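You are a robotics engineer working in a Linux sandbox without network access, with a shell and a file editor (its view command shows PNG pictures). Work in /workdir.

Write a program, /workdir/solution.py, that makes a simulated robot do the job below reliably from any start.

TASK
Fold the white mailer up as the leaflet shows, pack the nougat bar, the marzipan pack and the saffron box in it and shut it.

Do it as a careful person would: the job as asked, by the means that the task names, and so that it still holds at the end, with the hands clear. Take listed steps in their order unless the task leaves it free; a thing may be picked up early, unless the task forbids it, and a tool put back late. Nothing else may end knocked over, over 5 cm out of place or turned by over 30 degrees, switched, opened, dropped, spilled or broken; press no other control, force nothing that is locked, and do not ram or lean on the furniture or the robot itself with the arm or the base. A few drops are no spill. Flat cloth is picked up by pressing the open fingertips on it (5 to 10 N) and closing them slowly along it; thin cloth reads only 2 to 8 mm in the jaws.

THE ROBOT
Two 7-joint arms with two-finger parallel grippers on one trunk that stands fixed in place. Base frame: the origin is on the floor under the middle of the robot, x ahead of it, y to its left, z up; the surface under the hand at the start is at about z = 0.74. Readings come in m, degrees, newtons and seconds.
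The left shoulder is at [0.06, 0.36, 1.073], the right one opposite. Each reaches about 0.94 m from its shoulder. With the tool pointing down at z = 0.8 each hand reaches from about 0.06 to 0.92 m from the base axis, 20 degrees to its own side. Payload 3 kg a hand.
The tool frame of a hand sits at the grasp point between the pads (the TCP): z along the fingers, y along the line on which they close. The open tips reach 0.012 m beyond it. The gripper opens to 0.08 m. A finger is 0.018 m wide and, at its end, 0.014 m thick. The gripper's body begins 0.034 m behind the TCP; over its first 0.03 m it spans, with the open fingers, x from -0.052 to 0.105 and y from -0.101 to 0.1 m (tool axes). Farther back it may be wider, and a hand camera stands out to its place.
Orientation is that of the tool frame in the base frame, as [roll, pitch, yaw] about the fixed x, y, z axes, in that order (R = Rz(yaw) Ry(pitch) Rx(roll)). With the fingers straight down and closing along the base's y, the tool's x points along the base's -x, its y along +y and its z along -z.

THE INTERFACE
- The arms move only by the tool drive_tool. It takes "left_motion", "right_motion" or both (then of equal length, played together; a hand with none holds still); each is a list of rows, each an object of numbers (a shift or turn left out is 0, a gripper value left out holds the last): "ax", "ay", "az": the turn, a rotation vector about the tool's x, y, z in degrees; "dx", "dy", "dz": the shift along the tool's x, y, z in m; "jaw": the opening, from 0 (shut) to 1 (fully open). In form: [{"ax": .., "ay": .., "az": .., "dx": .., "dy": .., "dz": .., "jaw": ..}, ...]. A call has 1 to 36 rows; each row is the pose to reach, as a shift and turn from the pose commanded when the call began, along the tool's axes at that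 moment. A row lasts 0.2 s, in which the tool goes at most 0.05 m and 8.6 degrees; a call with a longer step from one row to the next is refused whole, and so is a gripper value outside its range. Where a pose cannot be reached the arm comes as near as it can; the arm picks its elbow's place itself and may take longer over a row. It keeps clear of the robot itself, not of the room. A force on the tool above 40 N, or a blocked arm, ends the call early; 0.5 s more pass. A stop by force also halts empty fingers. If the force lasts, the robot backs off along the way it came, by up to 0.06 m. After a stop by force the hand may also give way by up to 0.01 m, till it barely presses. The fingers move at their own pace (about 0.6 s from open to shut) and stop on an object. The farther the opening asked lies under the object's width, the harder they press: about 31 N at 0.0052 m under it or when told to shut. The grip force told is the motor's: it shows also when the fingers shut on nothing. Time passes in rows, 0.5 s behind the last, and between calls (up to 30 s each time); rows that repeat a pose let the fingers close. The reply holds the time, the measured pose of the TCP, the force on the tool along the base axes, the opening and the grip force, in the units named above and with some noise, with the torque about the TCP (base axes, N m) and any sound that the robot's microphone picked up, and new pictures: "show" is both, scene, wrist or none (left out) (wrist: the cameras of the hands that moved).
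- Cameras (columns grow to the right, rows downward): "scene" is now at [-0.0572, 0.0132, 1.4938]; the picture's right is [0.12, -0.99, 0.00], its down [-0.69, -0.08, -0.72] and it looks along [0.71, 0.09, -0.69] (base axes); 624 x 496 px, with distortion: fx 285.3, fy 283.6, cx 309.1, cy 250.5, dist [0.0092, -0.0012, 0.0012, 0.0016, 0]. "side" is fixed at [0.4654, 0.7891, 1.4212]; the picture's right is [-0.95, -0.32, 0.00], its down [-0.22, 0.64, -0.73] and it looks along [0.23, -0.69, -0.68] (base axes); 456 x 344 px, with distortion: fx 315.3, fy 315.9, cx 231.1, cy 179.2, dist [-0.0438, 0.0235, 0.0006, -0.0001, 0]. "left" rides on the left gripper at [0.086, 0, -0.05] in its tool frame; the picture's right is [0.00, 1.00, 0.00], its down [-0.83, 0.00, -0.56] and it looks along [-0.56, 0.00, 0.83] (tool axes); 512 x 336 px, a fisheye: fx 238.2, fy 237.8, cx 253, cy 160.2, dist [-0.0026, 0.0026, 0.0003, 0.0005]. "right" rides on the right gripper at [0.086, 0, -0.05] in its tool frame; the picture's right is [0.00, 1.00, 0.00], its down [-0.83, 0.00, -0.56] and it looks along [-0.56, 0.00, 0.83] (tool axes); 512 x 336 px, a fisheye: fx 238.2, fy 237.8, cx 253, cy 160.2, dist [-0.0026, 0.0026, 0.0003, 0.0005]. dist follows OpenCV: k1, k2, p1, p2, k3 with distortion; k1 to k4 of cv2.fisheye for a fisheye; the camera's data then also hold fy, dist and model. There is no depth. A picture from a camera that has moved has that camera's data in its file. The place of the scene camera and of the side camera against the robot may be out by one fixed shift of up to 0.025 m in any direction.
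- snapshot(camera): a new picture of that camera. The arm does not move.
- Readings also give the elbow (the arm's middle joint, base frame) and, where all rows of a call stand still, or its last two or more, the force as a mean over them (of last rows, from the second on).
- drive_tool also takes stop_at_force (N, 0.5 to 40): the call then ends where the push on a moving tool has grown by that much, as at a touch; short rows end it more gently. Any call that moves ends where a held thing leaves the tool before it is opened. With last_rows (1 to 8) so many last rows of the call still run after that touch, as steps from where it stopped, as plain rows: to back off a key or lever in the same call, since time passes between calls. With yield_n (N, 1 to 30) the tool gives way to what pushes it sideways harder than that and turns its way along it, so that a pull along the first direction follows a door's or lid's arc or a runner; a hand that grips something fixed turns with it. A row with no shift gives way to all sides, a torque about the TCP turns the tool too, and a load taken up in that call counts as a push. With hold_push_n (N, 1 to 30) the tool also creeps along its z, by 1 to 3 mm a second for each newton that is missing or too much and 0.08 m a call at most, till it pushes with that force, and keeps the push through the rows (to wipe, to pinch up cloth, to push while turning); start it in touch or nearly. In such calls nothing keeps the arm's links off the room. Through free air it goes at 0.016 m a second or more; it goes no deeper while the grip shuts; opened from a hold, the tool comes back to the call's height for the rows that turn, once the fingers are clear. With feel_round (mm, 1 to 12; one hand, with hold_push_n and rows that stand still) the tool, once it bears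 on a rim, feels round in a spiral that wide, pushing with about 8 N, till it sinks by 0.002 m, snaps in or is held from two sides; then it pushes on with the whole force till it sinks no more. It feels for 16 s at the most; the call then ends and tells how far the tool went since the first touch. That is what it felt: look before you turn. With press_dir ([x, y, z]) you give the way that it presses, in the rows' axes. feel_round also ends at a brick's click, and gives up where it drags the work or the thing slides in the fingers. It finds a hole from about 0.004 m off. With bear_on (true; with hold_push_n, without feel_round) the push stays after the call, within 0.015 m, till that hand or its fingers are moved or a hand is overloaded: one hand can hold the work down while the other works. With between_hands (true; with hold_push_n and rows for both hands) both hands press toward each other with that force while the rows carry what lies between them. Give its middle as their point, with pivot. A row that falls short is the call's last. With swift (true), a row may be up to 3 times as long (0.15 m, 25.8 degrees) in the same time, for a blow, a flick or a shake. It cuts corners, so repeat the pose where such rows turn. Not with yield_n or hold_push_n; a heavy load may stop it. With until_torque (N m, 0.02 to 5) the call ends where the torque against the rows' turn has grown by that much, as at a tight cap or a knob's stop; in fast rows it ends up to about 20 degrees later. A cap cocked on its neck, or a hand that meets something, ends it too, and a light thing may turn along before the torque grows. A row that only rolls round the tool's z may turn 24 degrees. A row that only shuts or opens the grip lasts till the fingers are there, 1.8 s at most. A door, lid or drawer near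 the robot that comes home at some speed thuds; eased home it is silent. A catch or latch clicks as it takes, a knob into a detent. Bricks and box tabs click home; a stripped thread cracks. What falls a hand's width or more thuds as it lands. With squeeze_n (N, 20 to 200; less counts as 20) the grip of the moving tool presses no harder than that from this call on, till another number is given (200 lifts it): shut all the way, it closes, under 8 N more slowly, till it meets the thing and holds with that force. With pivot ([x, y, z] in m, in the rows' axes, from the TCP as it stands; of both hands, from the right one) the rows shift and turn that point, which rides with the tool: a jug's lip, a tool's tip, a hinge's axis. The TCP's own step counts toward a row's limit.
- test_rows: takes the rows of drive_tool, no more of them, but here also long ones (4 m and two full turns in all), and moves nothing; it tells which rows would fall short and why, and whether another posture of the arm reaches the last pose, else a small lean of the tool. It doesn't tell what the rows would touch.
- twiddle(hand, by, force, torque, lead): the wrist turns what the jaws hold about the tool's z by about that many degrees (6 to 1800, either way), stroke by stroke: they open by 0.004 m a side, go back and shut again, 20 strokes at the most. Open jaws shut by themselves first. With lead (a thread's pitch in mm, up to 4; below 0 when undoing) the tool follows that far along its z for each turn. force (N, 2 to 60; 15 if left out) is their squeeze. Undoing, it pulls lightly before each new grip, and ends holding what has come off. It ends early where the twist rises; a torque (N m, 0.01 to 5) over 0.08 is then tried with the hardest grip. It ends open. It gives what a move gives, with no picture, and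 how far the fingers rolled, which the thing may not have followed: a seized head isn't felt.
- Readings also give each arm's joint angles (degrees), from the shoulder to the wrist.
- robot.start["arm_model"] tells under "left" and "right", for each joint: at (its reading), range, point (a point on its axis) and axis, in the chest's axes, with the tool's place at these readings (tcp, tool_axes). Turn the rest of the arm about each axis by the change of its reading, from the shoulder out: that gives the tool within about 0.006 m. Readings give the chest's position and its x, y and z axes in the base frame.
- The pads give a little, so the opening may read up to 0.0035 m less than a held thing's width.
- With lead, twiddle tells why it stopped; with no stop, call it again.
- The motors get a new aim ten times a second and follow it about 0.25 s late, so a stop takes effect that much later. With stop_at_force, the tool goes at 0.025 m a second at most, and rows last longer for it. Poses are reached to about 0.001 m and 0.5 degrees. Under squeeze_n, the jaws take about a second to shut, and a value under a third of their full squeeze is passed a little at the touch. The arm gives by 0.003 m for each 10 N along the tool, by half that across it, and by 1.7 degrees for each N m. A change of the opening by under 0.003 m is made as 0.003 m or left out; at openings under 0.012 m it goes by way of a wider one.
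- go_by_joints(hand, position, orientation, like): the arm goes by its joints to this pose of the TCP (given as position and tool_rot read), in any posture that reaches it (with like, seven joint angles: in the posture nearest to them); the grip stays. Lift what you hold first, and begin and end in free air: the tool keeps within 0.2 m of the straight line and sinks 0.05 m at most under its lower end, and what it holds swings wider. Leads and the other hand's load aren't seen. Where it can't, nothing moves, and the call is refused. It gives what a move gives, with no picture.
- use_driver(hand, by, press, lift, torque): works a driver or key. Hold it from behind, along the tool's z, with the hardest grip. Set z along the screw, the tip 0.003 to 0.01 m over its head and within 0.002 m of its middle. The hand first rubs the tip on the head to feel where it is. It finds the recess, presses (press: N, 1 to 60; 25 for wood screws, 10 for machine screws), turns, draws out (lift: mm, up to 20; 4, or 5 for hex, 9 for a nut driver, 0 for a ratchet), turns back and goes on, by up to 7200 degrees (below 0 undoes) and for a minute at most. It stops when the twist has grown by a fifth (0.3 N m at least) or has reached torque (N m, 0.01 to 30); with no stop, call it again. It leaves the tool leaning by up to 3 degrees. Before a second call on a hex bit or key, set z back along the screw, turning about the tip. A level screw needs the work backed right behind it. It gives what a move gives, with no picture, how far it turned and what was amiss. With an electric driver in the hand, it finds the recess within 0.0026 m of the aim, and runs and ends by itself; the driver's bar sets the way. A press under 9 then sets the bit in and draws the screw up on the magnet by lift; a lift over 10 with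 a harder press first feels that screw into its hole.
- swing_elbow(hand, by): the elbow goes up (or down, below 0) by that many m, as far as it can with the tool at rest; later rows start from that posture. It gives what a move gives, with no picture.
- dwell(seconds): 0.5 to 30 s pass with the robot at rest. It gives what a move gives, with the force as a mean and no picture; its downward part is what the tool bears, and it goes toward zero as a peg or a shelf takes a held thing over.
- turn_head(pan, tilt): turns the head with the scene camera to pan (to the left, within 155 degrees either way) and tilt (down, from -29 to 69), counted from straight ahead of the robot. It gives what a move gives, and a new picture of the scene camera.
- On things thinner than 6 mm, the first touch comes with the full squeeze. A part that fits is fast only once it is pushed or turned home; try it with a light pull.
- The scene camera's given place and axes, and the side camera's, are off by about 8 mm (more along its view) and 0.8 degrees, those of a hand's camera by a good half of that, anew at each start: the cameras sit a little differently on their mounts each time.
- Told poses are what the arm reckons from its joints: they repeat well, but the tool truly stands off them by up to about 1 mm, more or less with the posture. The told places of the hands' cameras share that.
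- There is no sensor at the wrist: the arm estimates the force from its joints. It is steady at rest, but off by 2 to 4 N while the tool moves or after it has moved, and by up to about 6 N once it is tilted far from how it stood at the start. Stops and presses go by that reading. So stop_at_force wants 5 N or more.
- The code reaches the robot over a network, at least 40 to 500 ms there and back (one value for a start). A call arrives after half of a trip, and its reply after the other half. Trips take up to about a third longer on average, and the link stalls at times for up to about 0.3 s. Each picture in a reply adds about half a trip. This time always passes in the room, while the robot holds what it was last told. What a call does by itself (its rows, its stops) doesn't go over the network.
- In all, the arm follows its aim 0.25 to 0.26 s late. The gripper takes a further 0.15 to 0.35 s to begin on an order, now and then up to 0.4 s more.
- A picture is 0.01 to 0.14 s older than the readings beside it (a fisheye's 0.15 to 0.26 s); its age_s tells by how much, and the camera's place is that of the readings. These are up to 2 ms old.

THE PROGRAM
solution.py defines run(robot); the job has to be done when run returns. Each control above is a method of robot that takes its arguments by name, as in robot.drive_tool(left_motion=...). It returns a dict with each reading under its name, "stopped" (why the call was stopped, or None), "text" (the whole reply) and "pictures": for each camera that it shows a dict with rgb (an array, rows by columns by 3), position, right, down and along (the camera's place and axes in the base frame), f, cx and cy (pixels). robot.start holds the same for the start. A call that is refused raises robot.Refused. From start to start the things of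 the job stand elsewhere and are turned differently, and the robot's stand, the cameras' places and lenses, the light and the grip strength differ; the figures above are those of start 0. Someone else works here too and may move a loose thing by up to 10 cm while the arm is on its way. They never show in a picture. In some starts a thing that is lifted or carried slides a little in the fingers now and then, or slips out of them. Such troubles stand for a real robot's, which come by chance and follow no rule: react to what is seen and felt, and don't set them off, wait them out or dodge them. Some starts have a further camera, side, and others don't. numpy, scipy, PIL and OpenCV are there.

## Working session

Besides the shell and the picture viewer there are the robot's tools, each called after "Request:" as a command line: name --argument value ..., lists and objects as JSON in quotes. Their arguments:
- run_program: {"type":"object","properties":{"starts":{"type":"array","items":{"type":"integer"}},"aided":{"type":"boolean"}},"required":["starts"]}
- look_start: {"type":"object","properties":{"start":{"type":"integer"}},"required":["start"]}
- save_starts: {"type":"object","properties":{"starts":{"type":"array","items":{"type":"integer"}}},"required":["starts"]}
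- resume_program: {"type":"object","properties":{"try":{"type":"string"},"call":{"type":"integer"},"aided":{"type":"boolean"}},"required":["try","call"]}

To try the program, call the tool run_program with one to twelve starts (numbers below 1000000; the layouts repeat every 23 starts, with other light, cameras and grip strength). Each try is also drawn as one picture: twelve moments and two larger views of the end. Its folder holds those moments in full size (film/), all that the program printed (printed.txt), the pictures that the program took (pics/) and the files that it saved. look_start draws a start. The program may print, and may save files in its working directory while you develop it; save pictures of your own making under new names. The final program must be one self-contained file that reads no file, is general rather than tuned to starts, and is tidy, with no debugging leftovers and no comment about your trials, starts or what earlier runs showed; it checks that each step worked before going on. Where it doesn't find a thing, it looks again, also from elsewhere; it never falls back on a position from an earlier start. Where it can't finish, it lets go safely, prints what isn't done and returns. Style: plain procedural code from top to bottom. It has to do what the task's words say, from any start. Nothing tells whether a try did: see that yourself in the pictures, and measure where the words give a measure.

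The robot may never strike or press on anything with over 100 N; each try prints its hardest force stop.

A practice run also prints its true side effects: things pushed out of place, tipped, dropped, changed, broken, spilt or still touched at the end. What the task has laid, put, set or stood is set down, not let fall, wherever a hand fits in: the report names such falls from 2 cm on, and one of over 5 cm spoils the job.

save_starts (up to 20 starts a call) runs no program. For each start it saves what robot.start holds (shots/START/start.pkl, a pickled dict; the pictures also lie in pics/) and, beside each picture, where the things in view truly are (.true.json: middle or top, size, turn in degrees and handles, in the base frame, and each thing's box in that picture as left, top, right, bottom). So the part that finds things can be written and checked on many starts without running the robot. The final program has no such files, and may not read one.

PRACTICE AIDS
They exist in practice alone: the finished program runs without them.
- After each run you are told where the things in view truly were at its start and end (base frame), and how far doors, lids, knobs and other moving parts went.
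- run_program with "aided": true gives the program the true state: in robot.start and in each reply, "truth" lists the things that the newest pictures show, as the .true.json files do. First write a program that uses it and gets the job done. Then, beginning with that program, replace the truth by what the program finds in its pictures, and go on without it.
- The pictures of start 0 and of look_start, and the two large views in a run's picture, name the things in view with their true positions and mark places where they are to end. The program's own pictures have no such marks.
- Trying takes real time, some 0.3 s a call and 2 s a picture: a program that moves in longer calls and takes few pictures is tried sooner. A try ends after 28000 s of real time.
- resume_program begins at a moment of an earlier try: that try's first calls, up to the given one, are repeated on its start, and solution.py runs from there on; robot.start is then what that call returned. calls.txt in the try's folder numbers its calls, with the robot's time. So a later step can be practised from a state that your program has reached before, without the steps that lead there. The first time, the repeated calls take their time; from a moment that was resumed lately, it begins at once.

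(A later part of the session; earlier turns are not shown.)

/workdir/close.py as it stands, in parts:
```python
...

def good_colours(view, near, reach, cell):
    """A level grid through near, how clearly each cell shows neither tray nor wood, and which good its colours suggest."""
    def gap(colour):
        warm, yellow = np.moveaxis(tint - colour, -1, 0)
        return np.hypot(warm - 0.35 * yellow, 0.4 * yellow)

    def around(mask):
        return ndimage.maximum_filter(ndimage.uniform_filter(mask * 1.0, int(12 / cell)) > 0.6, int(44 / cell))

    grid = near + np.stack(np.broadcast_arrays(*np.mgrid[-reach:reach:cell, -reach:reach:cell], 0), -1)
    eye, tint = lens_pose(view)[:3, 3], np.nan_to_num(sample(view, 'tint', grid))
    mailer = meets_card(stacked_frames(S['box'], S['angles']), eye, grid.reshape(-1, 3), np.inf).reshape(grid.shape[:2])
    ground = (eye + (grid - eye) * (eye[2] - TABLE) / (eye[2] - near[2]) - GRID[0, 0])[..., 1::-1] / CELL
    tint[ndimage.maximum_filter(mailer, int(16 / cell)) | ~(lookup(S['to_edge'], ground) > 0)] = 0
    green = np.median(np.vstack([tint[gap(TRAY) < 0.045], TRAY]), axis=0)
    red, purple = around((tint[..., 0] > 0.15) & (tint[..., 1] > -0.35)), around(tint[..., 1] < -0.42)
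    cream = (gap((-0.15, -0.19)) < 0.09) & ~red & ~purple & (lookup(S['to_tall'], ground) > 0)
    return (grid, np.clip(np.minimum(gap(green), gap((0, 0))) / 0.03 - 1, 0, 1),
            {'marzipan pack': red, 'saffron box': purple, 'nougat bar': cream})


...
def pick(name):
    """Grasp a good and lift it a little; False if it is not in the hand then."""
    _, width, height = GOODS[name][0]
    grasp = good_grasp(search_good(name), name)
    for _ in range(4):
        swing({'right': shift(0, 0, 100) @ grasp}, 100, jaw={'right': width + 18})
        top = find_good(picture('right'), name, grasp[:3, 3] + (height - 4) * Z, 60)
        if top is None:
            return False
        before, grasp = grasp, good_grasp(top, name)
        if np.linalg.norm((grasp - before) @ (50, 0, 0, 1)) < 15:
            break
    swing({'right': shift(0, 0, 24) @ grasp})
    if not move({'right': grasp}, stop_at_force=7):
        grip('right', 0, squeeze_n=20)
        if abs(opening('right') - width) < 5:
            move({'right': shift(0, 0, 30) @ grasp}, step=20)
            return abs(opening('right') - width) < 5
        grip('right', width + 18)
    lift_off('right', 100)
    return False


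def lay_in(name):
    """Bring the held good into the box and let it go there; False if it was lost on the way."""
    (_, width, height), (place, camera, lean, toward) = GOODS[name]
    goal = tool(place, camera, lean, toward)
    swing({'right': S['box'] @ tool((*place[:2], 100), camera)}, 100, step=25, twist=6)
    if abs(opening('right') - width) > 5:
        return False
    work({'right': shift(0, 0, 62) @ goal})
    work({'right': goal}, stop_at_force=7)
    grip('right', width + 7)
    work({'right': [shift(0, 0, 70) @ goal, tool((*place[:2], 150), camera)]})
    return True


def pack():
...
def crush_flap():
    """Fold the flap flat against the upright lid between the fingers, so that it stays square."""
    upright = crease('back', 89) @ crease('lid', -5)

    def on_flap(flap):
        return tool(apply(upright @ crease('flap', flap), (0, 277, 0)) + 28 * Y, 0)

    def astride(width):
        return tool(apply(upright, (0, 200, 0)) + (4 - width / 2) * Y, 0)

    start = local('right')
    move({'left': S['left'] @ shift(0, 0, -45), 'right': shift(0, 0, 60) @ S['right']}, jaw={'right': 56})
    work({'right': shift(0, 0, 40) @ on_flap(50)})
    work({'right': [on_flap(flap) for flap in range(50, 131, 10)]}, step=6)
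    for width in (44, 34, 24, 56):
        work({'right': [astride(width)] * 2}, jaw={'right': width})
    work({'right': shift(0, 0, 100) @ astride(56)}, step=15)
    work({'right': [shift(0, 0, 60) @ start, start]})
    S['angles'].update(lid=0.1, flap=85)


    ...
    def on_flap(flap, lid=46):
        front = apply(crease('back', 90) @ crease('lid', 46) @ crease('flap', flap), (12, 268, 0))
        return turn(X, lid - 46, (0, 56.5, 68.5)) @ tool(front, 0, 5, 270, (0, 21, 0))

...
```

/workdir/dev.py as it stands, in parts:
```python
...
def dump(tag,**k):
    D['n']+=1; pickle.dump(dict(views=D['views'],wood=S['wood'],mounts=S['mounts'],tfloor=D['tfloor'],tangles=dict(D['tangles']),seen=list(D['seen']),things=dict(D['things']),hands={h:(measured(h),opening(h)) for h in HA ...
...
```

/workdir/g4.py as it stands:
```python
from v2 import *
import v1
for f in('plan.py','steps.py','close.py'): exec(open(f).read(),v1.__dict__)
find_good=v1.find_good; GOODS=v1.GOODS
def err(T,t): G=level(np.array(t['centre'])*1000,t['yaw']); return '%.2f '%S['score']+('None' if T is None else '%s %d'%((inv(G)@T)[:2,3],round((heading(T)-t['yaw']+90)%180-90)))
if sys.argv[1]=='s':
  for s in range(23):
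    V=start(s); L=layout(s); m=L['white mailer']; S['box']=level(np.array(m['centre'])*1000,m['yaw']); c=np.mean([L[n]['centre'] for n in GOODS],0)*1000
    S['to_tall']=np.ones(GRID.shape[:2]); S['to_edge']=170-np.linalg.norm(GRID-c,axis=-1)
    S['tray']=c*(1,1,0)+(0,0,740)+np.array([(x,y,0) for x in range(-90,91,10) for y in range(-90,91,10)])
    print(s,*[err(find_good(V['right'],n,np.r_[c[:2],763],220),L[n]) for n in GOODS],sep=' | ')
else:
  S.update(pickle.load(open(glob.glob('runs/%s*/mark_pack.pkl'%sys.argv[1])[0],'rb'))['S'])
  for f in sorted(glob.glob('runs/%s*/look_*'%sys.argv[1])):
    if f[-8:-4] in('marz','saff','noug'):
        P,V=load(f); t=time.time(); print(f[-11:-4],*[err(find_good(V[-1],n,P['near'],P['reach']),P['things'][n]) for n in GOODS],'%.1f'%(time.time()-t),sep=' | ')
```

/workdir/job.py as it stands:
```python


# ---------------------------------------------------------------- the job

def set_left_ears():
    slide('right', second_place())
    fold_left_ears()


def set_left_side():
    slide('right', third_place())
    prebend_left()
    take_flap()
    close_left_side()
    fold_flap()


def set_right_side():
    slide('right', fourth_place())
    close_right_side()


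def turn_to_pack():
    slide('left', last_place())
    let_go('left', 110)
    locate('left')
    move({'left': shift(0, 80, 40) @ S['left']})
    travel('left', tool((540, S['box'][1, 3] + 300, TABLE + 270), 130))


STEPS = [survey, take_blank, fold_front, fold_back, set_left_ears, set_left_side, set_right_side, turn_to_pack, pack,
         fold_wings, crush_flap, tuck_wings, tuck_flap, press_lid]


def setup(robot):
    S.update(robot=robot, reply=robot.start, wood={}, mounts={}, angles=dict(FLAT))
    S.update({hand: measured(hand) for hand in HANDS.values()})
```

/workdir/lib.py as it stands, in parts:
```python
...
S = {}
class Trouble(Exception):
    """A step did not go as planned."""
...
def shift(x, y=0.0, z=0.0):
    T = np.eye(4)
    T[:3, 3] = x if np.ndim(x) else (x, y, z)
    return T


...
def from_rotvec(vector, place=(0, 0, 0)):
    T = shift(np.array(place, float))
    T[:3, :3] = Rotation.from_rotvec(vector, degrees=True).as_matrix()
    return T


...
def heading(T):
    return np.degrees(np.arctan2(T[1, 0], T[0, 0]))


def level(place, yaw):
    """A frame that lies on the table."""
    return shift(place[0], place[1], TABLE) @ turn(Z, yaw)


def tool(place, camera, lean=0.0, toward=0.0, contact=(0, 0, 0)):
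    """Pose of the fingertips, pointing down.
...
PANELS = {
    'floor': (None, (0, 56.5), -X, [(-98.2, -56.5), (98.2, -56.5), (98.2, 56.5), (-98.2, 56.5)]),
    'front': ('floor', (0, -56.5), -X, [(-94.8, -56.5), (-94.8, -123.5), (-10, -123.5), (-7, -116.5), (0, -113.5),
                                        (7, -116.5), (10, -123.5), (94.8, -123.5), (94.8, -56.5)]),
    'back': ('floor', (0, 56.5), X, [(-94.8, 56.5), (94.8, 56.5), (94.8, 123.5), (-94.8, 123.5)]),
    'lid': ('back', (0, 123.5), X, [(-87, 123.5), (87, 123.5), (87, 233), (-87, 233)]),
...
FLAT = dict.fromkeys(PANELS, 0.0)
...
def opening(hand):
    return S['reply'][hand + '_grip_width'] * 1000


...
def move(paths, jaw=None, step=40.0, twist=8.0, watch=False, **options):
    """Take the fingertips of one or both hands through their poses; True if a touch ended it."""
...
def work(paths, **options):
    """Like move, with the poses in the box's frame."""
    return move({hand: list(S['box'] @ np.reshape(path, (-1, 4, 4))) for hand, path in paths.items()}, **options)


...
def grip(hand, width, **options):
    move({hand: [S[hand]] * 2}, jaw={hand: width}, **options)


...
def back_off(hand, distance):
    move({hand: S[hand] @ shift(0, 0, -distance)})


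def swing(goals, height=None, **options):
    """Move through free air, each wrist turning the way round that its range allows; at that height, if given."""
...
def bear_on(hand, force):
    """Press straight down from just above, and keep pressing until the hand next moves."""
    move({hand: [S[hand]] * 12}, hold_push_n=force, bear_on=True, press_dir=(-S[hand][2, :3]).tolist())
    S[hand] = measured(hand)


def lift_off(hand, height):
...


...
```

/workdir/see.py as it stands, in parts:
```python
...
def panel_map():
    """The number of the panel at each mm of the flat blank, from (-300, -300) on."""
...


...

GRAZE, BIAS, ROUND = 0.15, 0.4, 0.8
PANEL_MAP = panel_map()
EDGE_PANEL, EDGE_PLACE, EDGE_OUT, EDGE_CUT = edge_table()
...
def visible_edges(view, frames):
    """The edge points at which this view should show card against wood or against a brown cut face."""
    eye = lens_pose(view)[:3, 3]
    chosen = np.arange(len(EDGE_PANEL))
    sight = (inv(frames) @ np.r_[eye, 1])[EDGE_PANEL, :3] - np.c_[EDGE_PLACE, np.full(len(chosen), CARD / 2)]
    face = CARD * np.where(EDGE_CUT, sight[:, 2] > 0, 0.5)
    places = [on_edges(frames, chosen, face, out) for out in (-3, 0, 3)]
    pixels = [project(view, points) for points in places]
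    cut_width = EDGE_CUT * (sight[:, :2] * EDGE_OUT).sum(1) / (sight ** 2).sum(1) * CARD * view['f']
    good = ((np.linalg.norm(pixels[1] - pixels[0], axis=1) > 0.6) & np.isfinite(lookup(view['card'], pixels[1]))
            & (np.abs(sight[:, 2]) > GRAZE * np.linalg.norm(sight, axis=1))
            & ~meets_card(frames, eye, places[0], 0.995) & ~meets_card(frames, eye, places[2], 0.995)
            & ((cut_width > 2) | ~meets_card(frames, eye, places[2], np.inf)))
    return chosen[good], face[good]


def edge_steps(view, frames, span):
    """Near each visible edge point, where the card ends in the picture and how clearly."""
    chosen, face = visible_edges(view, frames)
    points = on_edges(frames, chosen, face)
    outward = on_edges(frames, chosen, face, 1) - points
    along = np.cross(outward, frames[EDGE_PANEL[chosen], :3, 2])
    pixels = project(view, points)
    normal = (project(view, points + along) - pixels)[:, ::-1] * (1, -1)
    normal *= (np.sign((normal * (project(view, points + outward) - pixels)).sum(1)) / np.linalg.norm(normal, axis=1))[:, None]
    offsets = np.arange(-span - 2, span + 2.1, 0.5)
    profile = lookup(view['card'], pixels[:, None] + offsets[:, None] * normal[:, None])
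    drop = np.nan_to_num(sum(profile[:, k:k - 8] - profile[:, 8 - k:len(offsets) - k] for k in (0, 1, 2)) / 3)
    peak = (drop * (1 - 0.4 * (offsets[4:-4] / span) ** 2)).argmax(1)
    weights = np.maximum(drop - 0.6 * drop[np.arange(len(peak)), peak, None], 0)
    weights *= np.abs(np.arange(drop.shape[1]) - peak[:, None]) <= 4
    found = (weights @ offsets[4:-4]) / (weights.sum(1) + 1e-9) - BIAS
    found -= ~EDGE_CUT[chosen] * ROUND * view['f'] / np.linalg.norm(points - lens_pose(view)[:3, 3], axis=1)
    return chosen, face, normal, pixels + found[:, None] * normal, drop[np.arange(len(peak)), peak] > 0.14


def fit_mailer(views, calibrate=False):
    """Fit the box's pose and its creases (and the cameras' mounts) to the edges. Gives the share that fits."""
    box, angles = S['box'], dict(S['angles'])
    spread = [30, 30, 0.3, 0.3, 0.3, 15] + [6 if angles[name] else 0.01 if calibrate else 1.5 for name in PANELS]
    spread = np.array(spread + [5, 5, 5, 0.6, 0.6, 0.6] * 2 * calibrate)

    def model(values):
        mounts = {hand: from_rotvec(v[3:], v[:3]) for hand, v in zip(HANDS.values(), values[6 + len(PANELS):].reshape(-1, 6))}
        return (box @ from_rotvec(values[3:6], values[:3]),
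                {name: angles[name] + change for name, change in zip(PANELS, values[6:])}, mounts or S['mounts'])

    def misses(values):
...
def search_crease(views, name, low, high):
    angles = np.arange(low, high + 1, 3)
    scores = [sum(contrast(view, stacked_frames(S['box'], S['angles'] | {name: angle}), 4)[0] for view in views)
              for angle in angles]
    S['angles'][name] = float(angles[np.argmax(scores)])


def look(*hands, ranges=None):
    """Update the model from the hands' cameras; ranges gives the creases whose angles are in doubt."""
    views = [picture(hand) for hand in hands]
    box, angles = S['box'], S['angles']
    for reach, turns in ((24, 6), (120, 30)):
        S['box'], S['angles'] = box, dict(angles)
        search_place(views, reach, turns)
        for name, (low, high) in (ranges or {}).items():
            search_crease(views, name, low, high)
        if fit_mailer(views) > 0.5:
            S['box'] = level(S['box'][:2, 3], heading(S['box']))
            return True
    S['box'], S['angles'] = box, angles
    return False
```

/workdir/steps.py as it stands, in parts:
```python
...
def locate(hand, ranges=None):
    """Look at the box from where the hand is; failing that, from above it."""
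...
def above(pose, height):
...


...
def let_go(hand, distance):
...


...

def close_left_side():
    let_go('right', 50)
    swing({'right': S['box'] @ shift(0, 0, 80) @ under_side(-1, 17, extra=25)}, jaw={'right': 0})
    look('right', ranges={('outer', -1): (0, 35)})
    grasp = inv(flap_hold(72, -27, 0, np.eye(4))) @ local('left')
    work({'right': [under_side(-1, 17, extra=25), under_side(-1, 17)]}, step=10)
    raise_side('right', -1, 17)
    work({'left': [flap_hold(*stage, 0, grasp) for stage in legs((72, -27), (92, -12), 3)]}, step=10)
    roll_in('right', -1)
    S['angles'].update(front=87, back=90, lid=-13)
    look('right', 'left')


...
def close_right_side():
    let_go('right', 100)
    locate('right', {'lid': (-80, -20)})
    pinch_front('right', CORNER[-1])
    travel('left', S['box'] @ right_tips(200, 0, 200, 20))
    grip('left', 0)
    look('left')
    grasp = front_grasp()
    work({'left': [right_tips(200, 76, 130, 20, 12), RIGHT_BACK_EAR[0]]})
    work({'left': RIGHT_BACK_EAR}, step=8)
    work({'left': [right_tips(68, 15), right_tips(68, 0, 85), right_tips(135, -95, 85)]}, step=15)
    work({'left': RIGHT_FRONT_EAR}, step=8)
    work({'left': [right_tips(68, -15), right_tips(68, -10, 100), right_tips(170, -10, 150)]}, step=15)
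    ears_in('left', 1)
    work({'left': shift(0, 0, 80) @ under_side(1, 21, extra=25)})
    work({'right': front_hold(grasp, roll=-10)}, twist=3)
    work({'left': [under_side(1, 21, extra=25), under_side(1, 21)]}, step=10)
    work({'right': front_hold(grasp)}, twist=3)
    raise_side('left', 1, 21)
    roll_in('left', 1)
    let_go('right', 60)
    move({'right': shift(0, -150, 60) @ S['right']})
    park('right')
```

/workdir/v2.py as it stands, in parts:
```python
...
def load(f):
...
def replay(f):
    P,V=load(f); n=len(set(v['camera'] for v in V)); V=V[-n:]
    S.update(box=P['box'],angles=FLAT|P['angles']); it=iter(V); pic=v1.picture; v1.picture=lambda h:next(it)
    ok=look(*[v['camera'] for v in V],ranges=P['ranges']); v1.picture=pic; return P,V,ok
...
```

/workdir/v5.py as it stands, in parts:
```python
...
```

View /workdir/m.png

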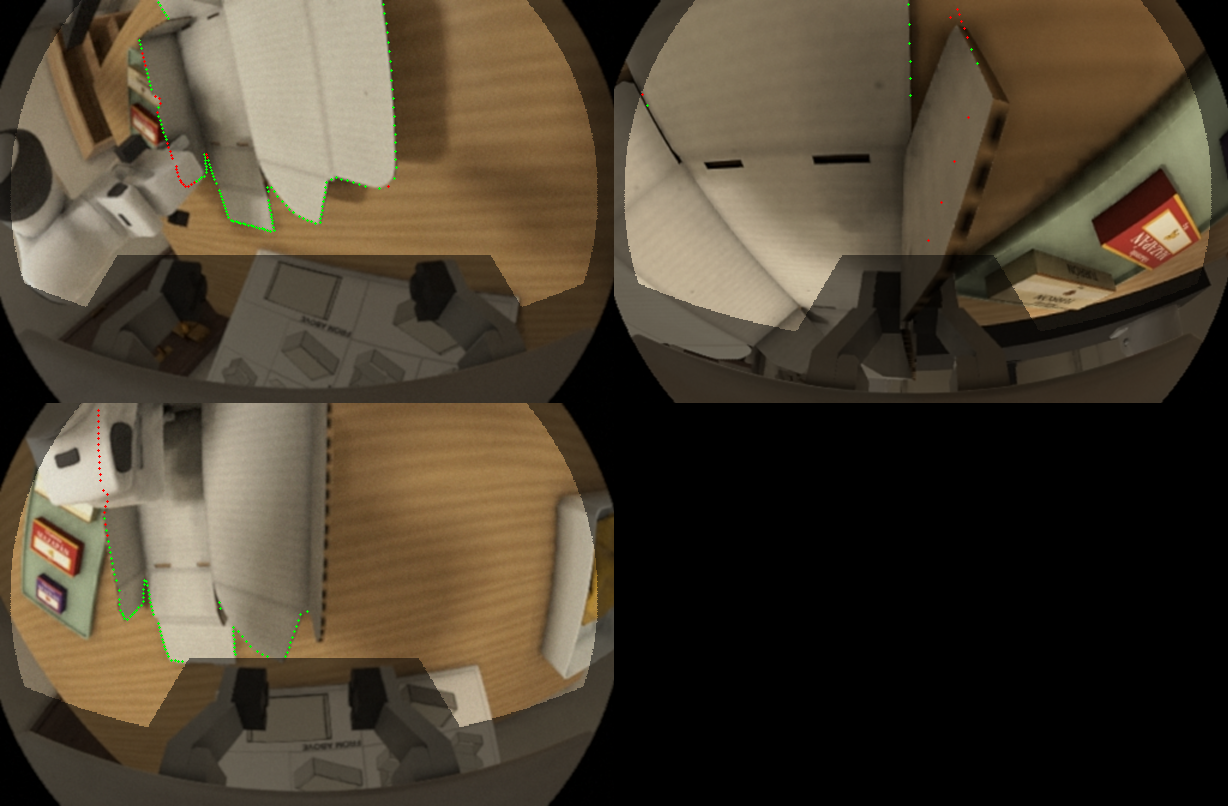

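```bash
cd /workdir && python3 - <<'E'
s=open('see.py').read()
s=s.replace("[6 if angles[name] else 0.01 if calibrate else 1.5 for name in PANELS]","[0.01 if calibrate else 1.2 if angles[name] in FIRM else 6 for name in PANELS]")
s=s.replace("""            S['box'] = level(S['box'][:2, 3], heading(S['box']))
            return True
""","""            S['box'] = level(S['box'][:2, 3], heading(S['box']))
            S['angles'].update({name: angle for name, angle in angles.items() if angle in FIRM and name not in (ranges or {})})
            return True
""")
s=s.replace("angles = np.arange(low, high + 1, 3)","angles = np.arange(low + 0.5, high + 1, 3)")
s=s.replace("GRAZE, BIAS, ROUND = 0.15, 0.4, 0.8\n","").replace("> GRAZE *","> 0.15 *").replace("- BIAS\n","\n").replace("(weights.sum(1) + 1e-9) \n","(weights.sum(1) + 1e-9)\n")
s=s.replace("found -= ~EDGE_CUT[chosen] * ROUND * view['f']","found -= GLARE + ~EDGE_CUT[chosen] * FOLD_BULGE * view['f']")
s=s.replace("PANEL_MAP = panel_map()","""GLARE = 0.4  # pixels by which bright card spreads in a picture
FOLD_BULGE = 0.8
FIRM = (0, 90)  # a crease that is set to just one of these angles is taken as known
PANEL_MAP = panel_map()""")
open('see.py','w').write(s)
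s=open('v2.py').read()
s=s.replace("angles=FLAT|P['angles']);","angles=FLAT|{k:(0 if abs(a)<4 and k!='floor' else 90 if abs(a-90)<5 and k[0] in('outer','top','inner','front ear','back ear') else a) for k,a in P['angles'].items()});"); open('v2.py','w').write(s)
E
python3 v5.py 090 091
python3 - <<'E'
import pickle,numpy as np,glob
exec(open('/workdir/lib.py').read())
f=glob.glob('/workdir/runs/091*/mark_pack.pkl')[0]; M=pickle.load(open(f,'rb'))
M['S']['mounts']={'left':from_rotvec([-.1,-.2,-.1],[-.5,7.5,-.6]),'right':from_rotvec([-.2,.3,.5],[4.6,3.6,.2])}
print({k:round(v) for k,v in M['S']['angles'].items()})
M['S']['angles']={k:(0 if abs(a)<4 else 90 if abs(a-90)<12 and not isinstance(k,str) else a) for k,a in M['S']['angles'].items()}
pickle.dump(M,open(f,'wb'))
E
./mk "help=False,verbose=('fold_wings','crush_flap','tuck_wings','tuck_flap','press_lid')" 091 pack
```

```text
[-0.5  7.5 -0.6 -0.1 -0.2 -0.1] [ 4.6  3.6  0.2 -0.2  0.3  0.5]
01 [-0.1 -0. ]0; 02 [-0.9 -0.3]-0; 03 [-0.1  0.5]-0; 04 [-0.1 -0.3]-0; 05 [-0.4  0.2]-0; 06 [-0.5  0.2]-0; 07 [-0.5 -0.1]-0; 07 [-0.4 -0.4]0; 08 [1.  1.7]1; 09 [ 0.1 -0.4]-0; 10 [-1.2  2.2]0; 11 [0.1 1.4]-0; 12 [-3.8  2.5]-0; 13 [-1.7 -0.2]-0; 14 [ 1.4 -0. ]-0; 15 [1.1 0.3]-0; 16 [-0.3  0.1]0; 19 [-2.4  0.1]-0; 22 [-0.6  3.1]-0; 
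rms 1.73
{'floor': 0, 'front': 89, 'back': 90, 'lid': -54, 'flap': 53, ('front ear', -1): 89, ('back ear', -1): 90, ('outer', -1): 90, ('top', -1): 81, ('inner', -1): 98, ('wing', -1): 0, ('front ear', 1): 90, ('back ear', 1): 90, ('outer', 1): 91, ('top', 1): 90, ('inner', 1): 90, ('wing', 1): 0}
091_start3 call 213
```

Request:
resume_program --try "091_start3" --call 213 --aided true

```text
start 3: the program ran to its end; ended at 506 s after 105 calls; force stops 1, the hardest at 45 N; side effects: parcel flap is still touched; picture: runs/092_start3/film.png
truly, at the start (base frame, m): white mailer middle [0.572, 0.283, 0.741], turned -124.0 degrees; nougat bar middle [0.518, -0.031, 0.754], turned 44.0 degrees; white mailer inside top [0.575, 0.281, 0.743], turned -124.0 degrees; marzipan pack middle [0.577, -0.092, 0.755], turned 44.0 degrees; saffron box middle [0.637, -0.153, 0.754], turned 44.0 degrees; goods tray middle [0.577, -0.092, 0.746], turned 44.0 degrees; white mailer front wall middle [0.497, 0.333, 0.741], turned to 0.0 degrees (shut 90.0, open 0.0); white mailer left front ear middle [0.565, 0.432, 0.741], turned to -0.0 degrees (shut 90.0, open 0.0); white mailer left outer wall middle [0.645, 0.393, 0.741], turned to -0.0 degrees (shut 90.0, open 0.0); white mailer left wall top middle [0.665, 0.424, 0.741], turned to 0.0 degrees (shut 90.0, open 0.0); white mailer back wall middle [0.647, 0.233, 0.741], turned to -0.0 degrees (shut 90.0, open 0.0); white mailer left back ear middle [0.712, 0.334, 0.741], turned to 0.0 degrees (shut 90.0, open 0.0); white mailer left inner wall middle [0.685, 0.454, 0.741], turned to 0.0 degrees (shut 90.0, open 0.0); white mailer right front ear middle [0.432, 0.232, 0.741], turned to -0.0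 degrees (shut 90.0, open 0.0); white mailer right outer wall middle [0.499, 0.173, 0.741], turned to -0.0 degrees (shut 90.0, open 0.0); white mailer right lid wing middle [0.659, 0.091, 0.741], turned to 0.0 degrees (shut 90.0, open 0.0)
truly, at the end (base frame, m): white mailer middle [0.52, 0.224, 0.741], turned -81.0 degrees; nougat bar middle [0.529, 0.226, 0.769], turned 99.0 degrees; white mailer inside top [0.524, 0.225, 0.743], turned -81.0 degrees; marzipan pack middle [0.516, 0.254, 0.752], turned 10.0 degrees; saffron box middle [0.531, 0.19, 0.751], turned 10.0 degrees; white mailer tuck flap middle [0.574, 0.233, 0.912], turned to 108.7 degrees (shut 90.0, open 0.0); white mailer lid middle [0.59, 0.236, 0.862], turned to -15.6 degrees (shut 90.0, open 0.0); white mailer left lid wing middle [0.555, 0.334, 0.866], turned to 50.2 degrees (shut 90.0, open 0.0); white mailer right lid wing middle [0.589, 0.13, 0.866], turned to 45.7 degrees (shut 90.0, open 0.0); white mailer back wall middle [0.576, 0.233, 0.775], turned to 90.5 degrees (shut 90.0, open 0.0); white mailer right wall top middle [0.535, 0.13, 0.81], turned to 69.6 degrees (shut 90.0, open 0.0); white mailer left wall top middle [0.505, 0.318, 0.809], turned to 81.0 degrees (shut 90.0, open 0.0); white mailer right back ear middle [0.566, 0.135, 0.773], turned to 89.5 degrees (shut 90.0, open 0.0); white mailer left back ear middle [0.536, 0.323, 0.773], turned to 89.5 degrees (shut 90.0, open 0.0); white mailer right inner wall middle [0.535, 0.135, 0.778], turned to 107.8 degrees (shut 90.0, open 0.0); white mailer left inner wall middle [0.506, 0.315, 0.777], turned to 98.3 degrees (shut 90.0, open 0.0)
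truly, parts that move: white mailer front wall turns from 90 (shut) to 0 (open) degrees: 0 at the start, 0 to 90.1 on the way, 88.6 at the end; white mailer left front ear turns from 90 (shut) to 0 (open) degrees: -0 at the start, -17.2 to 161.6 on the way, 89.5 at the end; white mailer left outer wall turns from 90 (shut) to 0 (open) degrees: -0 at the start, -0 to 90.2 on the way, 89.6 at the end; white mailer left wall top turns from 90 (shut) to 0 (open) degrees: 0 at the start, 0 to 96.7 on the way, 81 at the end; white mailer back wall turns from 90 (shut) to 0 (open) degrees: -0 at the start, -0 to 91.7 on the way, 90.5 at the end; white mailer left back ear turns from 90 (shut) to 0 (open) degrees: 0 at the start, 0 to 120.7 on the way, 89.5 at the end; white mailer left inner wall turns from 90 (shut) to 0 (open) degrees: 0 at the start, 0 to 110.5 on the way, 98.3 at the end; white mailer right front ear turns from 90 (shut) to 0 (open) degrees: -0 at the start, -17.4 to 170.7 on the way, 89.5 at the end
```

```bash
cd /workdir && W=200 ./lg 092
```

```text
== 092_start3
215 good marzipan pack 0.58 [577 -92 755] (array([-1.5,  2.8]), 0)
217 good marzipan pack 0.76 [577 -92 755] (array([1.7, 1.1]), 0)
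228 pack ok 54/83 was [ 3 -3] -0 err [-2.3  5.4] 0.2   FW=89 BW=88(+3) L=-57 lT=81(+9) lI=98(-8) rT=69(+21) 
230 good saffron box 0.66 [ 637 -153  754] (array([1.7, 1.8]), -5)
232 good saffron box 0.76 [ 637 -153  754] (array([1.4, 1.4]), -2)
243 pack ok 51/73 was [-3  5] -0 err [-0.2  2.6] -0.3   FW=89 L=-62(+4) lT=81(+9) rT=69(+21) rI=109(-19) 
245 good nougat bar 0.77 [518 -31 754] (array([1. , 3.2]), 0)
247 good nougat bar 0.76 [518 -31 754] (array([0.7, 1.4]), 0)
252 good nougat bar 0.77 [518 -31 754] (array([0.7, 2.8]), 1)
254 good nougat bar 0.76 [518 -31 754] (array([0.3, 1.1]), 0)
259 good nougat bar 0.77 [518 -31 754] (array([1.7, 2.5]), 1)
261 good nougat bar 0.76 [518 -31 754] (array([1.1, 0.4]), 2)
266 good nougat bar 0.77 [519 -30 754] (array([1.4, 2.9]), 1)
268 good nougat bar 0.78 [519 -30 754] (array([0.3, 1.8]), 0)
279 pack ok 41/63 was [0 2] -0 err [ 2.1 -1.4] -0.1   FW=89 L=-62 lT=81(+9) lI=98(-8) rT=69(+21) rI=109(-19) 
282   . l[-168  115  210] F[-3  1 -2] w80 r[169 116 210] F[2 4 2] w80 box [-2  2  0] [0 0 0] | L=-62 TF=52 lT=81 lI=98 rT=69
285 fold_wings ok 194/274 was [ 2 -2] -0 err [-2.1  0.2] 0.6   L=-62 lT=81(+9) lI=98(-8) rT=69(+21) 
288   . l[-115   90  115] F[-3  2 -3] w80 r[114  90 115] F[2 4 0] w80 box [ 3 -2  0] [ 0  0 -1] | L=-60 lT=81 lI=98 rT=69 rI=109
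291   . l[-115   90  115] F[-3  1 -2] w3 r[114  89 115] F[2 3 2] w3 box [ 3 -2  0] [0 0 0] | L=-35 lT=81 lI=98 rT=69 rI=109
296   . l[-108   46  129] F[-4  1  4] w3 r[104  45 131] F[1 3 6] w3 box [-2 -3  1] [-2  0 -2] | L=-5 lT=81 lI=98 lW=50 rT=70 rI=108 rW=46
299   . l[-108   45  129] F[ 0  2 -2] w40 r[104  44 131] F[1 3 0] w40 box [-3 -2  0] [ 0  0 -2] | L=-6 lT=81 lI=98 lW=50 rT=70 rI=108 rW=46
302   . l[-143   13  176] F[-1  2 -3] w40 r[141  13 176] F[1 3 1] w40 box [-3 -2  0] [ 0  0 -2] | TF=50 lT=81 lI=98 lW=50 rT=70 rI=108 rW=46
305 fold_wings ok 117/191 was [3 2] 2 err [ 0.1 -0.7] 0.3   lT=81(+9) lI=98(-8) rT=70(+20) rI=108(-18) 
308   . l[-164  -12  207] F[-3  4 -2] w40 r[145  21 236] F[1 1 1] w56 box [0 0 0] [ 1  0 -1] | L=-6 TF=50 lT=81 lI=98 lW=50 rT=70 rI=108 rW=46
311   . l[-164  -12  207] F[-4  2 -1] w40 r[  1  68 249] F[ 2 -1  1] w56 box [0 1 0] [0 0 0] | L=-6 TF=50 lT=81 lI=98 lW=50 rT=70 rW=46
314   . l[-164  -12  207] F[-4  4 -3] w40 r[  0  67 171] F[ 2  8 27] w57 box [0 0 0] [0 0 0] | L=-23 TF=115 lT=81 lI=98 lW=50 rT=70 rI=108 rW=46
315 TROUBLE in crush_flap stopped in row 2 (right hand): the force on the tool passed its limit at 45 N (the readings are from after the stop); the commanded pose is now the measured one
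318 end l[-164  -12  207] F[-3  3 -2] w40 r[  0  62 175] F[ 0 -2  8] w44 box [0 1 0] [0 0 0] | L=-16 TF=109 lT=81 lI=98 lW=50 rT=70 rI=108 rW=46
```

```bash
cd /workdir && python3 - <<'E'
import pickle,glob
for r in('091','092'):
  for f in sorted(glob.glob('runs/%s*/look_*'%r)):
    P=pickle.load(open(f,'rb'))
    if 'pack' in f: print(f,[(round(P['tangles'][n,s]),(n,s) in P['seen']) for s in(-1,1) for n in('top','inner')])
E
grep -n "roll_in\|slide\|let_go" runs/091*/moves.txt | tail -16 | cut -c1-130; grep "pick" runs/092*/moves.txt | tail -16| cut -d' ' -f1,2- | sed 's/l\[.*\] w[0-9]* r\[/r[/' | cut -c1-75; grep -c . runs/092*/calls.txt; sed -n 245,252p runs/092*/calls.txt | cut -c1-200
```

```text
runs/091_start3/look_16_turn_to_pack.pkl [(81, True), (98, False), (90, True), (90, True)]
runs/091_start3/look_19_pack.pkl [(81, True), (98, True), (90, True), (90, False)]
runs/091_start3/look_22_pack.pkl [(81, True), (98, False), (90, True), (90, True)]
runs/092_start3/look_19_pack.pkl [(81, True), (98, True), (69, True), (109, False)]
runs/092_start3/look_22_pack.pkl [(81, True), (98, False), (69, True), (109, True)]
runs/092_start3/look_31_pack.pkl [(81, True), (98, True), (69, True), (109, True)]
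46:171 back_off/let_go l[356  23 281] F[ 1 -1 -1] w30 r[-93   2 122] F[-1  0 -1] w30 [-26  -8   6 134   1  54 -20] [  34   42    5
62:193 roll_in/close_right_side l[138  -5 109] F[ 3 -1 -1] w50 r[-64 -59  43] F[-3 -1 -1] w3 [ -78   68   78  129  -70   55 -127] 
63:194 roll_in/close_right_side l[76 -5 63] F[ 2 -2  0] w50 r[-64 -58  43] F[-1 -1 -1] w3 [ -66   70   71  125  -75   50 -119] [ 3
64:195 roll_in/close_right_side l[88 -5 29] F[0 1 2] w50 r[-64 -59  43] F[ 1 -3  0] w3 [ -57   65   67  122  -79   59 -113] [ 34  
65:196 roll_in/close_right_side l[92 -4 28] F[-3 -1 -1] w30 r[-63 -58  43] F[ 3 -1  0] w3 [ -57   65   67  122  -79   58 -113] [ 3
66:197 roll_in/close_right_side l[95 -4 30] F[-3 -1  0] w9 r[-63 -58  43] F[ 3 -1  0] w3 [ -58   65   67  122  -79   58 -114] [ 34
67:198 roll_in/close_right_side l[95 -5 24] F[ 4  4 23] w10 r[-63 -58  43] F[ 2 -1  0] w3 [ -57   65   66  122  -79   58 -113] [ 3
68:199 roll_in/close_right_side l[96 -4 28] F[ 0 -1  0] w25 r[-64 -59  43] F[-1  0  2] w3 [ -58   65   66  122  -78   58 -114] [ 3
69:200 roll_in/close_right_side l[96 -5 24] F[ 1 -2  2] w25 r[-64 -59  43] F[-2  0  1] w3 [ -58   66   66  122  -80   58 -113] [ 3
70:201 grip/roll_in l[95 -4 24] F[-1 -3 -1] w9 r[-63 -58  43] F[ 1 -1  1] w3 [ -58   66   66  122  -79   58 -114] [ 34  60   1  68
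71:202 grip/let_go l[96 -5 24] F[ 2 -2 -1] w9 r[-65 -58  43] F[-1 -1  2] w30 [ -58   66   66  122  -80   58 -113] [ 34  60   1  69
72:203 back_off/let_go l[96 -5 24] F[ 2 -2 -1] w9 r[-87 -60  98] F[-1 -1  0] w30 [ -58   66   66  122  -80   58 -113] [ 32  52   1
75:206 slide/slide l[-37  79  25] F[ 3 -1 -1] w9 r[-481  174  281] F[-1 -1  1] w30 [-37  56  60 124 -72  49  76] [ 23 -13 -19 138 
76:207 slide/slide l[-36  76  24] F[ 1 -2  0] w9 r[-481  174  281] F[-1 -1  1] w30 [-36  55  60 124 -71  48  81] [ 23 -13 -19 138 
77:208 grip/let_go l[94 -4 24] F[0 2 1] w30 r[541 -98 281] F[1 1 1] w30 [-36  55  59 124 -71  48  81] [ 23 -13 -19 138  -5  54   8
78:209 back_off/let_go l[ 95  -5 133] F[0 0 0] w30 r[541 -97 280] F[0 1 1] w30 [-47  47  75 127 -59  56  75] [ 23 -13 -19 138  -5 
248 swing/pick r[244 -53  34] F[2 1 2] w63 [ 29  -6 -47 131  -5  53 -64] [ 
249 pick/pack r[245 -53  13] F[1 2 0] w63 [ 29  -6 -47 131  -5  53 -64] [ 4
250 lift_off/pick r[245 -53 113] F[0 0 2] w63 [ 29  -6 -47 131  -5  53 -64]
253 swing/pick r[243 -53 110] F[2 2 2] w63 [ 29  -6 -47 131  -5  53 -64] [ 
255 swing/pick r[245 -53  34] F[2 1 2] w63 [ 29  -6 -47 131  -5  53 -64] [ 
256 pick/pack r[245 -53  13] F[0 1 3] w63 [ 29  -6 -47 131  -5  53 -64] [ 4
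257 lift_off/pick r[245 -53 113] F[2 1 0] w63 [ 29  -6 -47 131  -5  53 -64]
260 swing/pick r[242 -52 111] F[1 1 2] w63 [ 29  -6 -47 131  -5  53 -64] [ 
262 swing/pick r[246 -52  34] F[ 1 -1  0] w63 [ 29  -6 -46 131  -5  53 -64]
263 pick/pack r[245 -51  13] F[1 1 0] w63 [ 29  -6 -46 131  -5  53 -64] [ 3
264 lift_off/pick r[245 -52 113] F[ 1 -1  1] w63 [ 29  -6 -46 131  -5  53 -
267 swing/pick r[242 -53 109] F[ 2 -1  2] w63 [ 29  -6 -46 131  -5  53 -64]
269 swing/pick r[244 -52  34] F[3 0 2] w63 [ 29  -6 -46 131  -5  53 -64] [ 
270 pick/pack r[244 -52  13] F[ 2 -1  6] w63 [ 29  -6 -46 131  -5  53 -64] 
271 grip/pick r[243 -52  13] F[-1  0  7] w43 [ 29  -6 -46 131  -5  53 -64] 
272 pick/pack r[243 -53  40] F[ 2  2 -1] w43 [ 29  -6 -46 131  -5  53 -64] 
318
245 409.8 s snapshot
246 412.6 s drive_tool
247 412.6 s snapshot
248 414.3 s drive_tool
249 416.1 s drive_tool
250 417.2 s drive_tool
251 419.8 s drive_tool
252 419.9 s snapshot
```

```bash
cd /workdir && cat mont.py | head -20; ls runs/092*/pics | tail -12; grep -n "def crush" -A22 steps082.py
```

```text
import sys,cv2,numpy as np
# mont.py out cols scale rot files...
out,cols,sc,rot=sys.argv[1],int(sys.argv[2]),float(sys.argv[3]),int(sys.argv[4])
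ims=[]
for f in sys.argv[5:]:
    i=cv2.imread(f)
    if rot and ('left' in f.split('/')[-1] or 'right' in f.split('/')[-1]): i=i[::-1,::-1]
    i=cv2.resize(i,None,fx=sc,fy=sc,interpolation=cv2.INTER_CUBIC if sc>1 else cv2.INTER_AREA)
    cv2.putText(i,f.split('/')[-1][:-4],(4,14),0,0.5,(0,255,255),1)
    ims.append(i)
h=max(i.shape[0] for i in ims); w=max(i.shape[1] for i in ims)
rows=(len(ims)+cols-1)//cols
M=np.zeros((rows*h,cols*w,3),np.uint8)
for k,i in enumerate(ims): M[k//cols*h:k//cols*h+i.shape[0],k%cols*w:k%cols*w+i.shape[1]]=i
cv2.imwrite(out,M)
351_right.json
351_right.png
353_scene.json
353_scene.png
354_right.json
354_right.png
356_scene.json
356_scene.png
357_left.json
357_left.png
358_right.json
358_right.png
341:def crush_flap(last):
342-    floor, angles = truth('left right scene')
343-    S['box'] = box = flat(floor)
344-
345-    def on_flap(flap, width):
346-        front = apply(crease('back', 89) @ crease('lid', -5) @ crease('flap', flap), (0, 277, 0))
347-        return box @ tool(front + width / 2 * Y, 0)
348-
349-    def astride(width):
350-        rear = apply(crease('back', 89) @ crease('lid', -5), (0, 200, 0))
351-        return box @ tool(rear + (4 - width / 2) * Y, 0)
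352-
353-    back = S['right']
354-    move({'left': S['left'] @ shift(0, 0, -60), 'right': shift(0, 0, 60) @ S['right']}, jaw={'right': 56})
355-    move({'right': shift(0, 0, 40) @ on_flap(50, 56)})
356-    move({'right': [on_flap(flap, 56) for flap in range(50, 131, 10)]}, step=6); st('130', 'left right scene')
357-    for width in (44, 34, last):
358-        move({'right': [astride(width)] * 2}, jaw={'right': width}); st('w%d' % width, 'left right scene')
359-    move({'right': [astride(56)] * 2}, jaw={'right': 56})
360-    move({'right': shift(0, 0, 100) @ astride(56)}, step=15); st('crushed', 'left right scene')
361-    move({'right': [shift(0, 0, 60) @ back, back]})
362-
363-
```

```bash
cd /workdir && p=runs/092_start3/pics; python3 mont.py m.png 2 1.1 0 $p/351_right.png $p/354_right.png $p/357_left.png $p/356_scene.png; grep -h "130\|w44\|w34\|w24\|crushed" runs/081*/log.txt runs/082_start18/log.txt | cut -c1-170
```

```text
51 pressed l[ 40 160 100] F[ 0  1 -1] w0 r[ 40 -41  90] F[-2 -2 -1] w34 box [1 5 4] [-4  0  0] | FW=90 BW=4 lFE=-18 rFE=-18
190 ears l[260 -10 130] F[ 0  1 -1] w0 r[-62 -58  45] F[-1  1 -4] w3 box [0 1 0] [0 0 0] | lT=82
294 (-8, 48, 48) l[-106   47  131] F[ 0 -1 11] w3 r[104  45 130] F[ 4 -1  0] w3 box [-2  0  0] [ 0  0 -1] | L=-7 lW=49 rW=47
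308 130 l[-163  -11  208] F[ 1 -1  0] w40 r[ -1  58 156] F[ 2 -1  2] w56 box [0 1 0] [0 0 0] | L=-10 TF=125 lW=49 rW=47
312 w44 l[-163  -11  208] F[ 1 -1  0] w40 r[ -1  47 146] F[ 0 -1  1] w44 box [0 1 0] [0 0 0] | L=-4 TF=133 lW=49 rW=47
316 w34 l[-163  -11  208] F[ 1 -1  0] w40 r[ -2  52 146] F[ 1 -2  1] w33 box [0 2 0] [0 0 0] | L=-4 TF=141 lW=49 rW=47
320 w24 l[-163  -11  208] F[ 1 -1  0] w40 r[ -1  57 146] F[ 2 -2  0] w24 box [0 5 0] [0 0 0] | L=-2 TF=150 lW=49 rW=47
325 crushed l[-164  -11  208] F[1 0 1] w40 r[ -2  41 246] F[ 2 -2 -2] w56 box [0 5 0] [0 0 0] | L=3 TF=87 lW=49 rW=47grep: runs/081*/log.txt: No such file or directory
```

View /workdir/m.png

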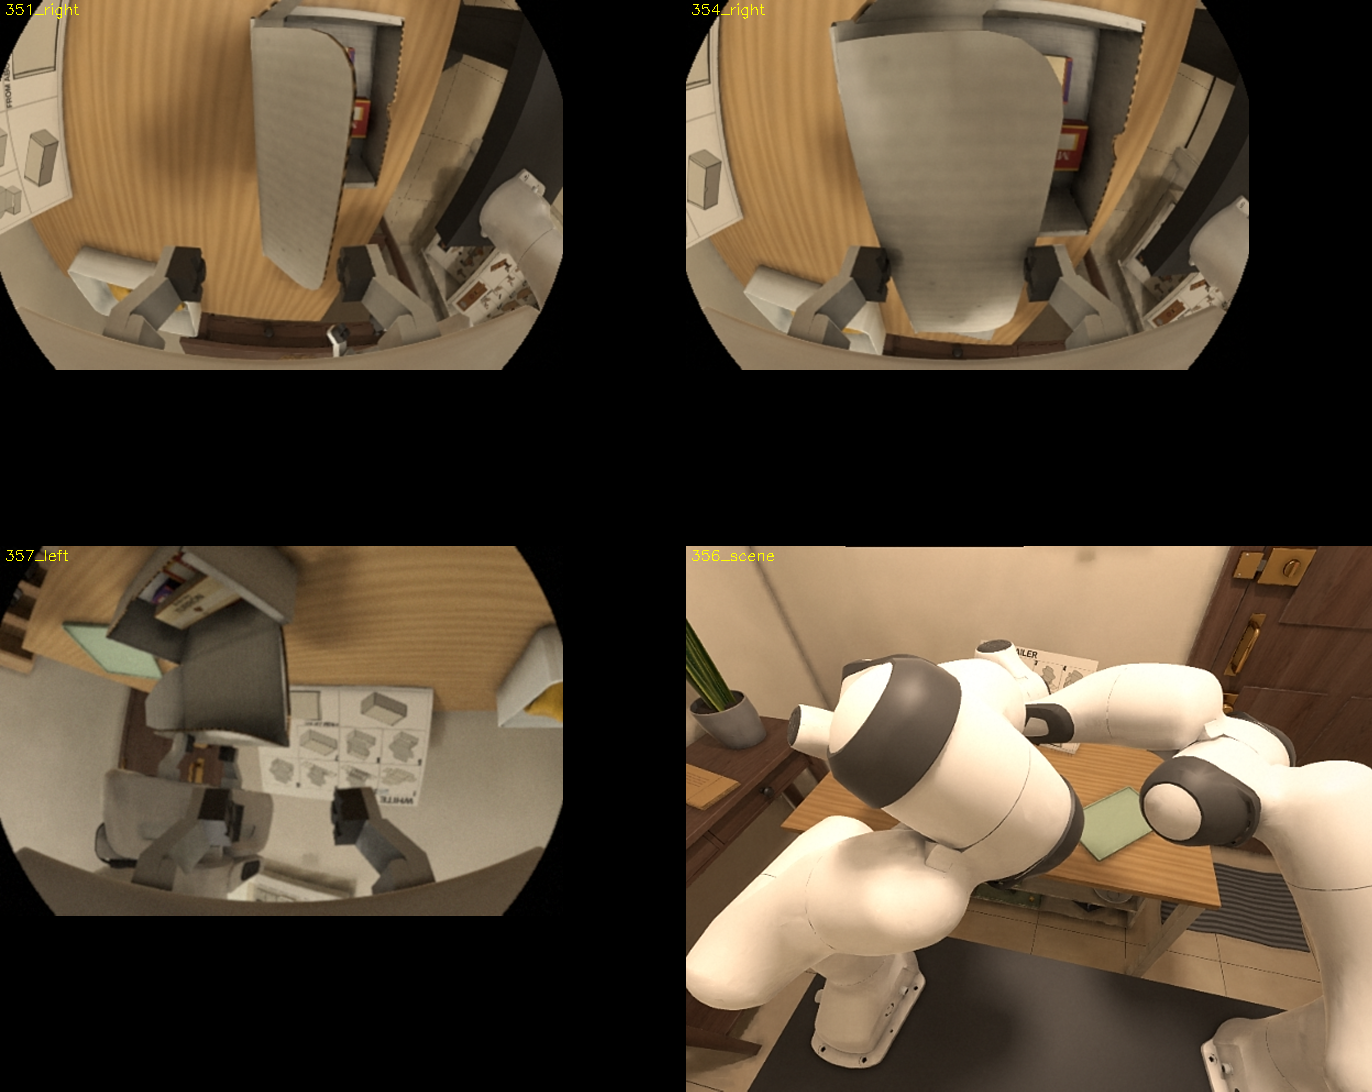

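```bash
cd /workdir && python3 - <<'E'
s=open('close.py').read()
s=s.replace("""    swing({'right': shift(0, 0, 24) @ grasp})
    if not move({'right': grasp}, stop_at_force=7):
        grip('right', 0, squeeze_n=20)
        if abs(opening('right') - width) < 5:
            move({'right': shift(0, 0, 30) @ grasp}, step=20)
""","""    swing({'right': above(grasp, 24)})
    if move({'right': grasp}, stop_at_force=7):
        lift_off('right', 1.5)
    if S['right'][2, 3] < grasp[2, 3] + 8:
        grip('right', 0, squeeze_n=20)
        if abs(opening('right') - width) < 5:
            move({'right': above(grasp, 30)}, step=20)
""")
s=s.replace("""    swing({'right': S['box'] @ tool((*place[:2], 100), camera)}, 100, step=25, twist=6)
    if abs(opening('right') - width) > 5:
        return False
    work({'right': shift(0, 0, 62) @ goal})
    work({'right': goal}, stop_at_force=7)
    grip('right', width + 7)
    work({'right': [shift(0, 0, 70) @ goal, tool((*place[:2], 150), camera)]})
    return True
""","""    swing({'right': S['box'] @ tool((*place[:2], 100), camera)}, 100, step=25, twist=6)
    look('right', 'left')
    if abs(opening('right') - width) > 5:
        return False
    work({'right': above(goal, 62)})
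    work({'right': goal}, stop_at_force=7)
    grip('right', width + 7)
    work({'right': [above(goal, 70), OVER_BOX]})
    return True
""")
s=s.replace("def good_colours","OVER_BOX = tool((0, -45, 160), 270)\n\n\ndef good_colours",1).replace("-90))}\n\n\nOVER_BOX","-90))}\nOVER_BOX")
s=s.replace("(0, 277, 0)) + 28 * Y, 0)","(0, 269, 0)) + 32 * Y, 0)").replace("jaw={'right': 56})","jaw={'right': 64})")
s=s.replace("work({'right': [on_flap(flap) for flap in range(50, 131, 10)]}, step=6)","if work({'right': [on_flap(flap) for flap in range(50, 131, 10)]}, stop_at_force=18):\n        raise Trouble('the flap does not fold')")
open('close.py','w').write(s)
s=open('steps.py').read()
s=s.replace("""def close_left_side():""","""def leave_side(hand):
    \"\"\"Let go of a side wall, pressing its tabs fully home on the way.\"\"\"
    grip(hand, 24)
    bear_on(hand, 22)
    back_off(hand, 110)


def close_left_side():""")
s=s.replace("    let_go('right', 100)\n    locate('right', {'lid': (-80, -20)})","    leave_side('right')\n    locate('right', {'lid': (-80, -20)})")
open('steps.py','w').write(s)
s=open('job.py').read()
s=s.replace("    let_go('left', 110)\n","    leave_side('left')\n")
open('job.py','w').write(s)
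s=open('see.py').read()
s=s.replace("for reach, turns in ((24, 6), (120, 30)):","for reach, turns, share in ((24, 6, 0.5), (120, 30, 0.65)):").replace("if fit_mailer(views) > 0.5:","if fit_mailer(views) > share:")
open('see.py','w').write(s)
import pickle,glob,numpy as np
f=glob.glob('/workdir/runs/091*/mark_turn_to_pack.pkl')[0]; M=pickle.load(open(f,'rb')); N=pickle.load(open(glob.glob('/workdir/runs/091*/mark_pack.pkl')[0],'rb'))
M['S']['mounts']=N['S']['mounts']; M['S']['angles']={k:(0 if abs(a)<4 else 90 if abs(a-90)<12 and not isinstance(k,str) else a) for k,a in M['S']['angles'].items()}
pickle.dump(M,open(f,'wb'))
E
./mk "help=False,verbose=('leave_side','crush_flap','tuck_wings','tuck_flap','press_lid')" 091 turn_to_pack
```

```text
091_start3 call 205
```

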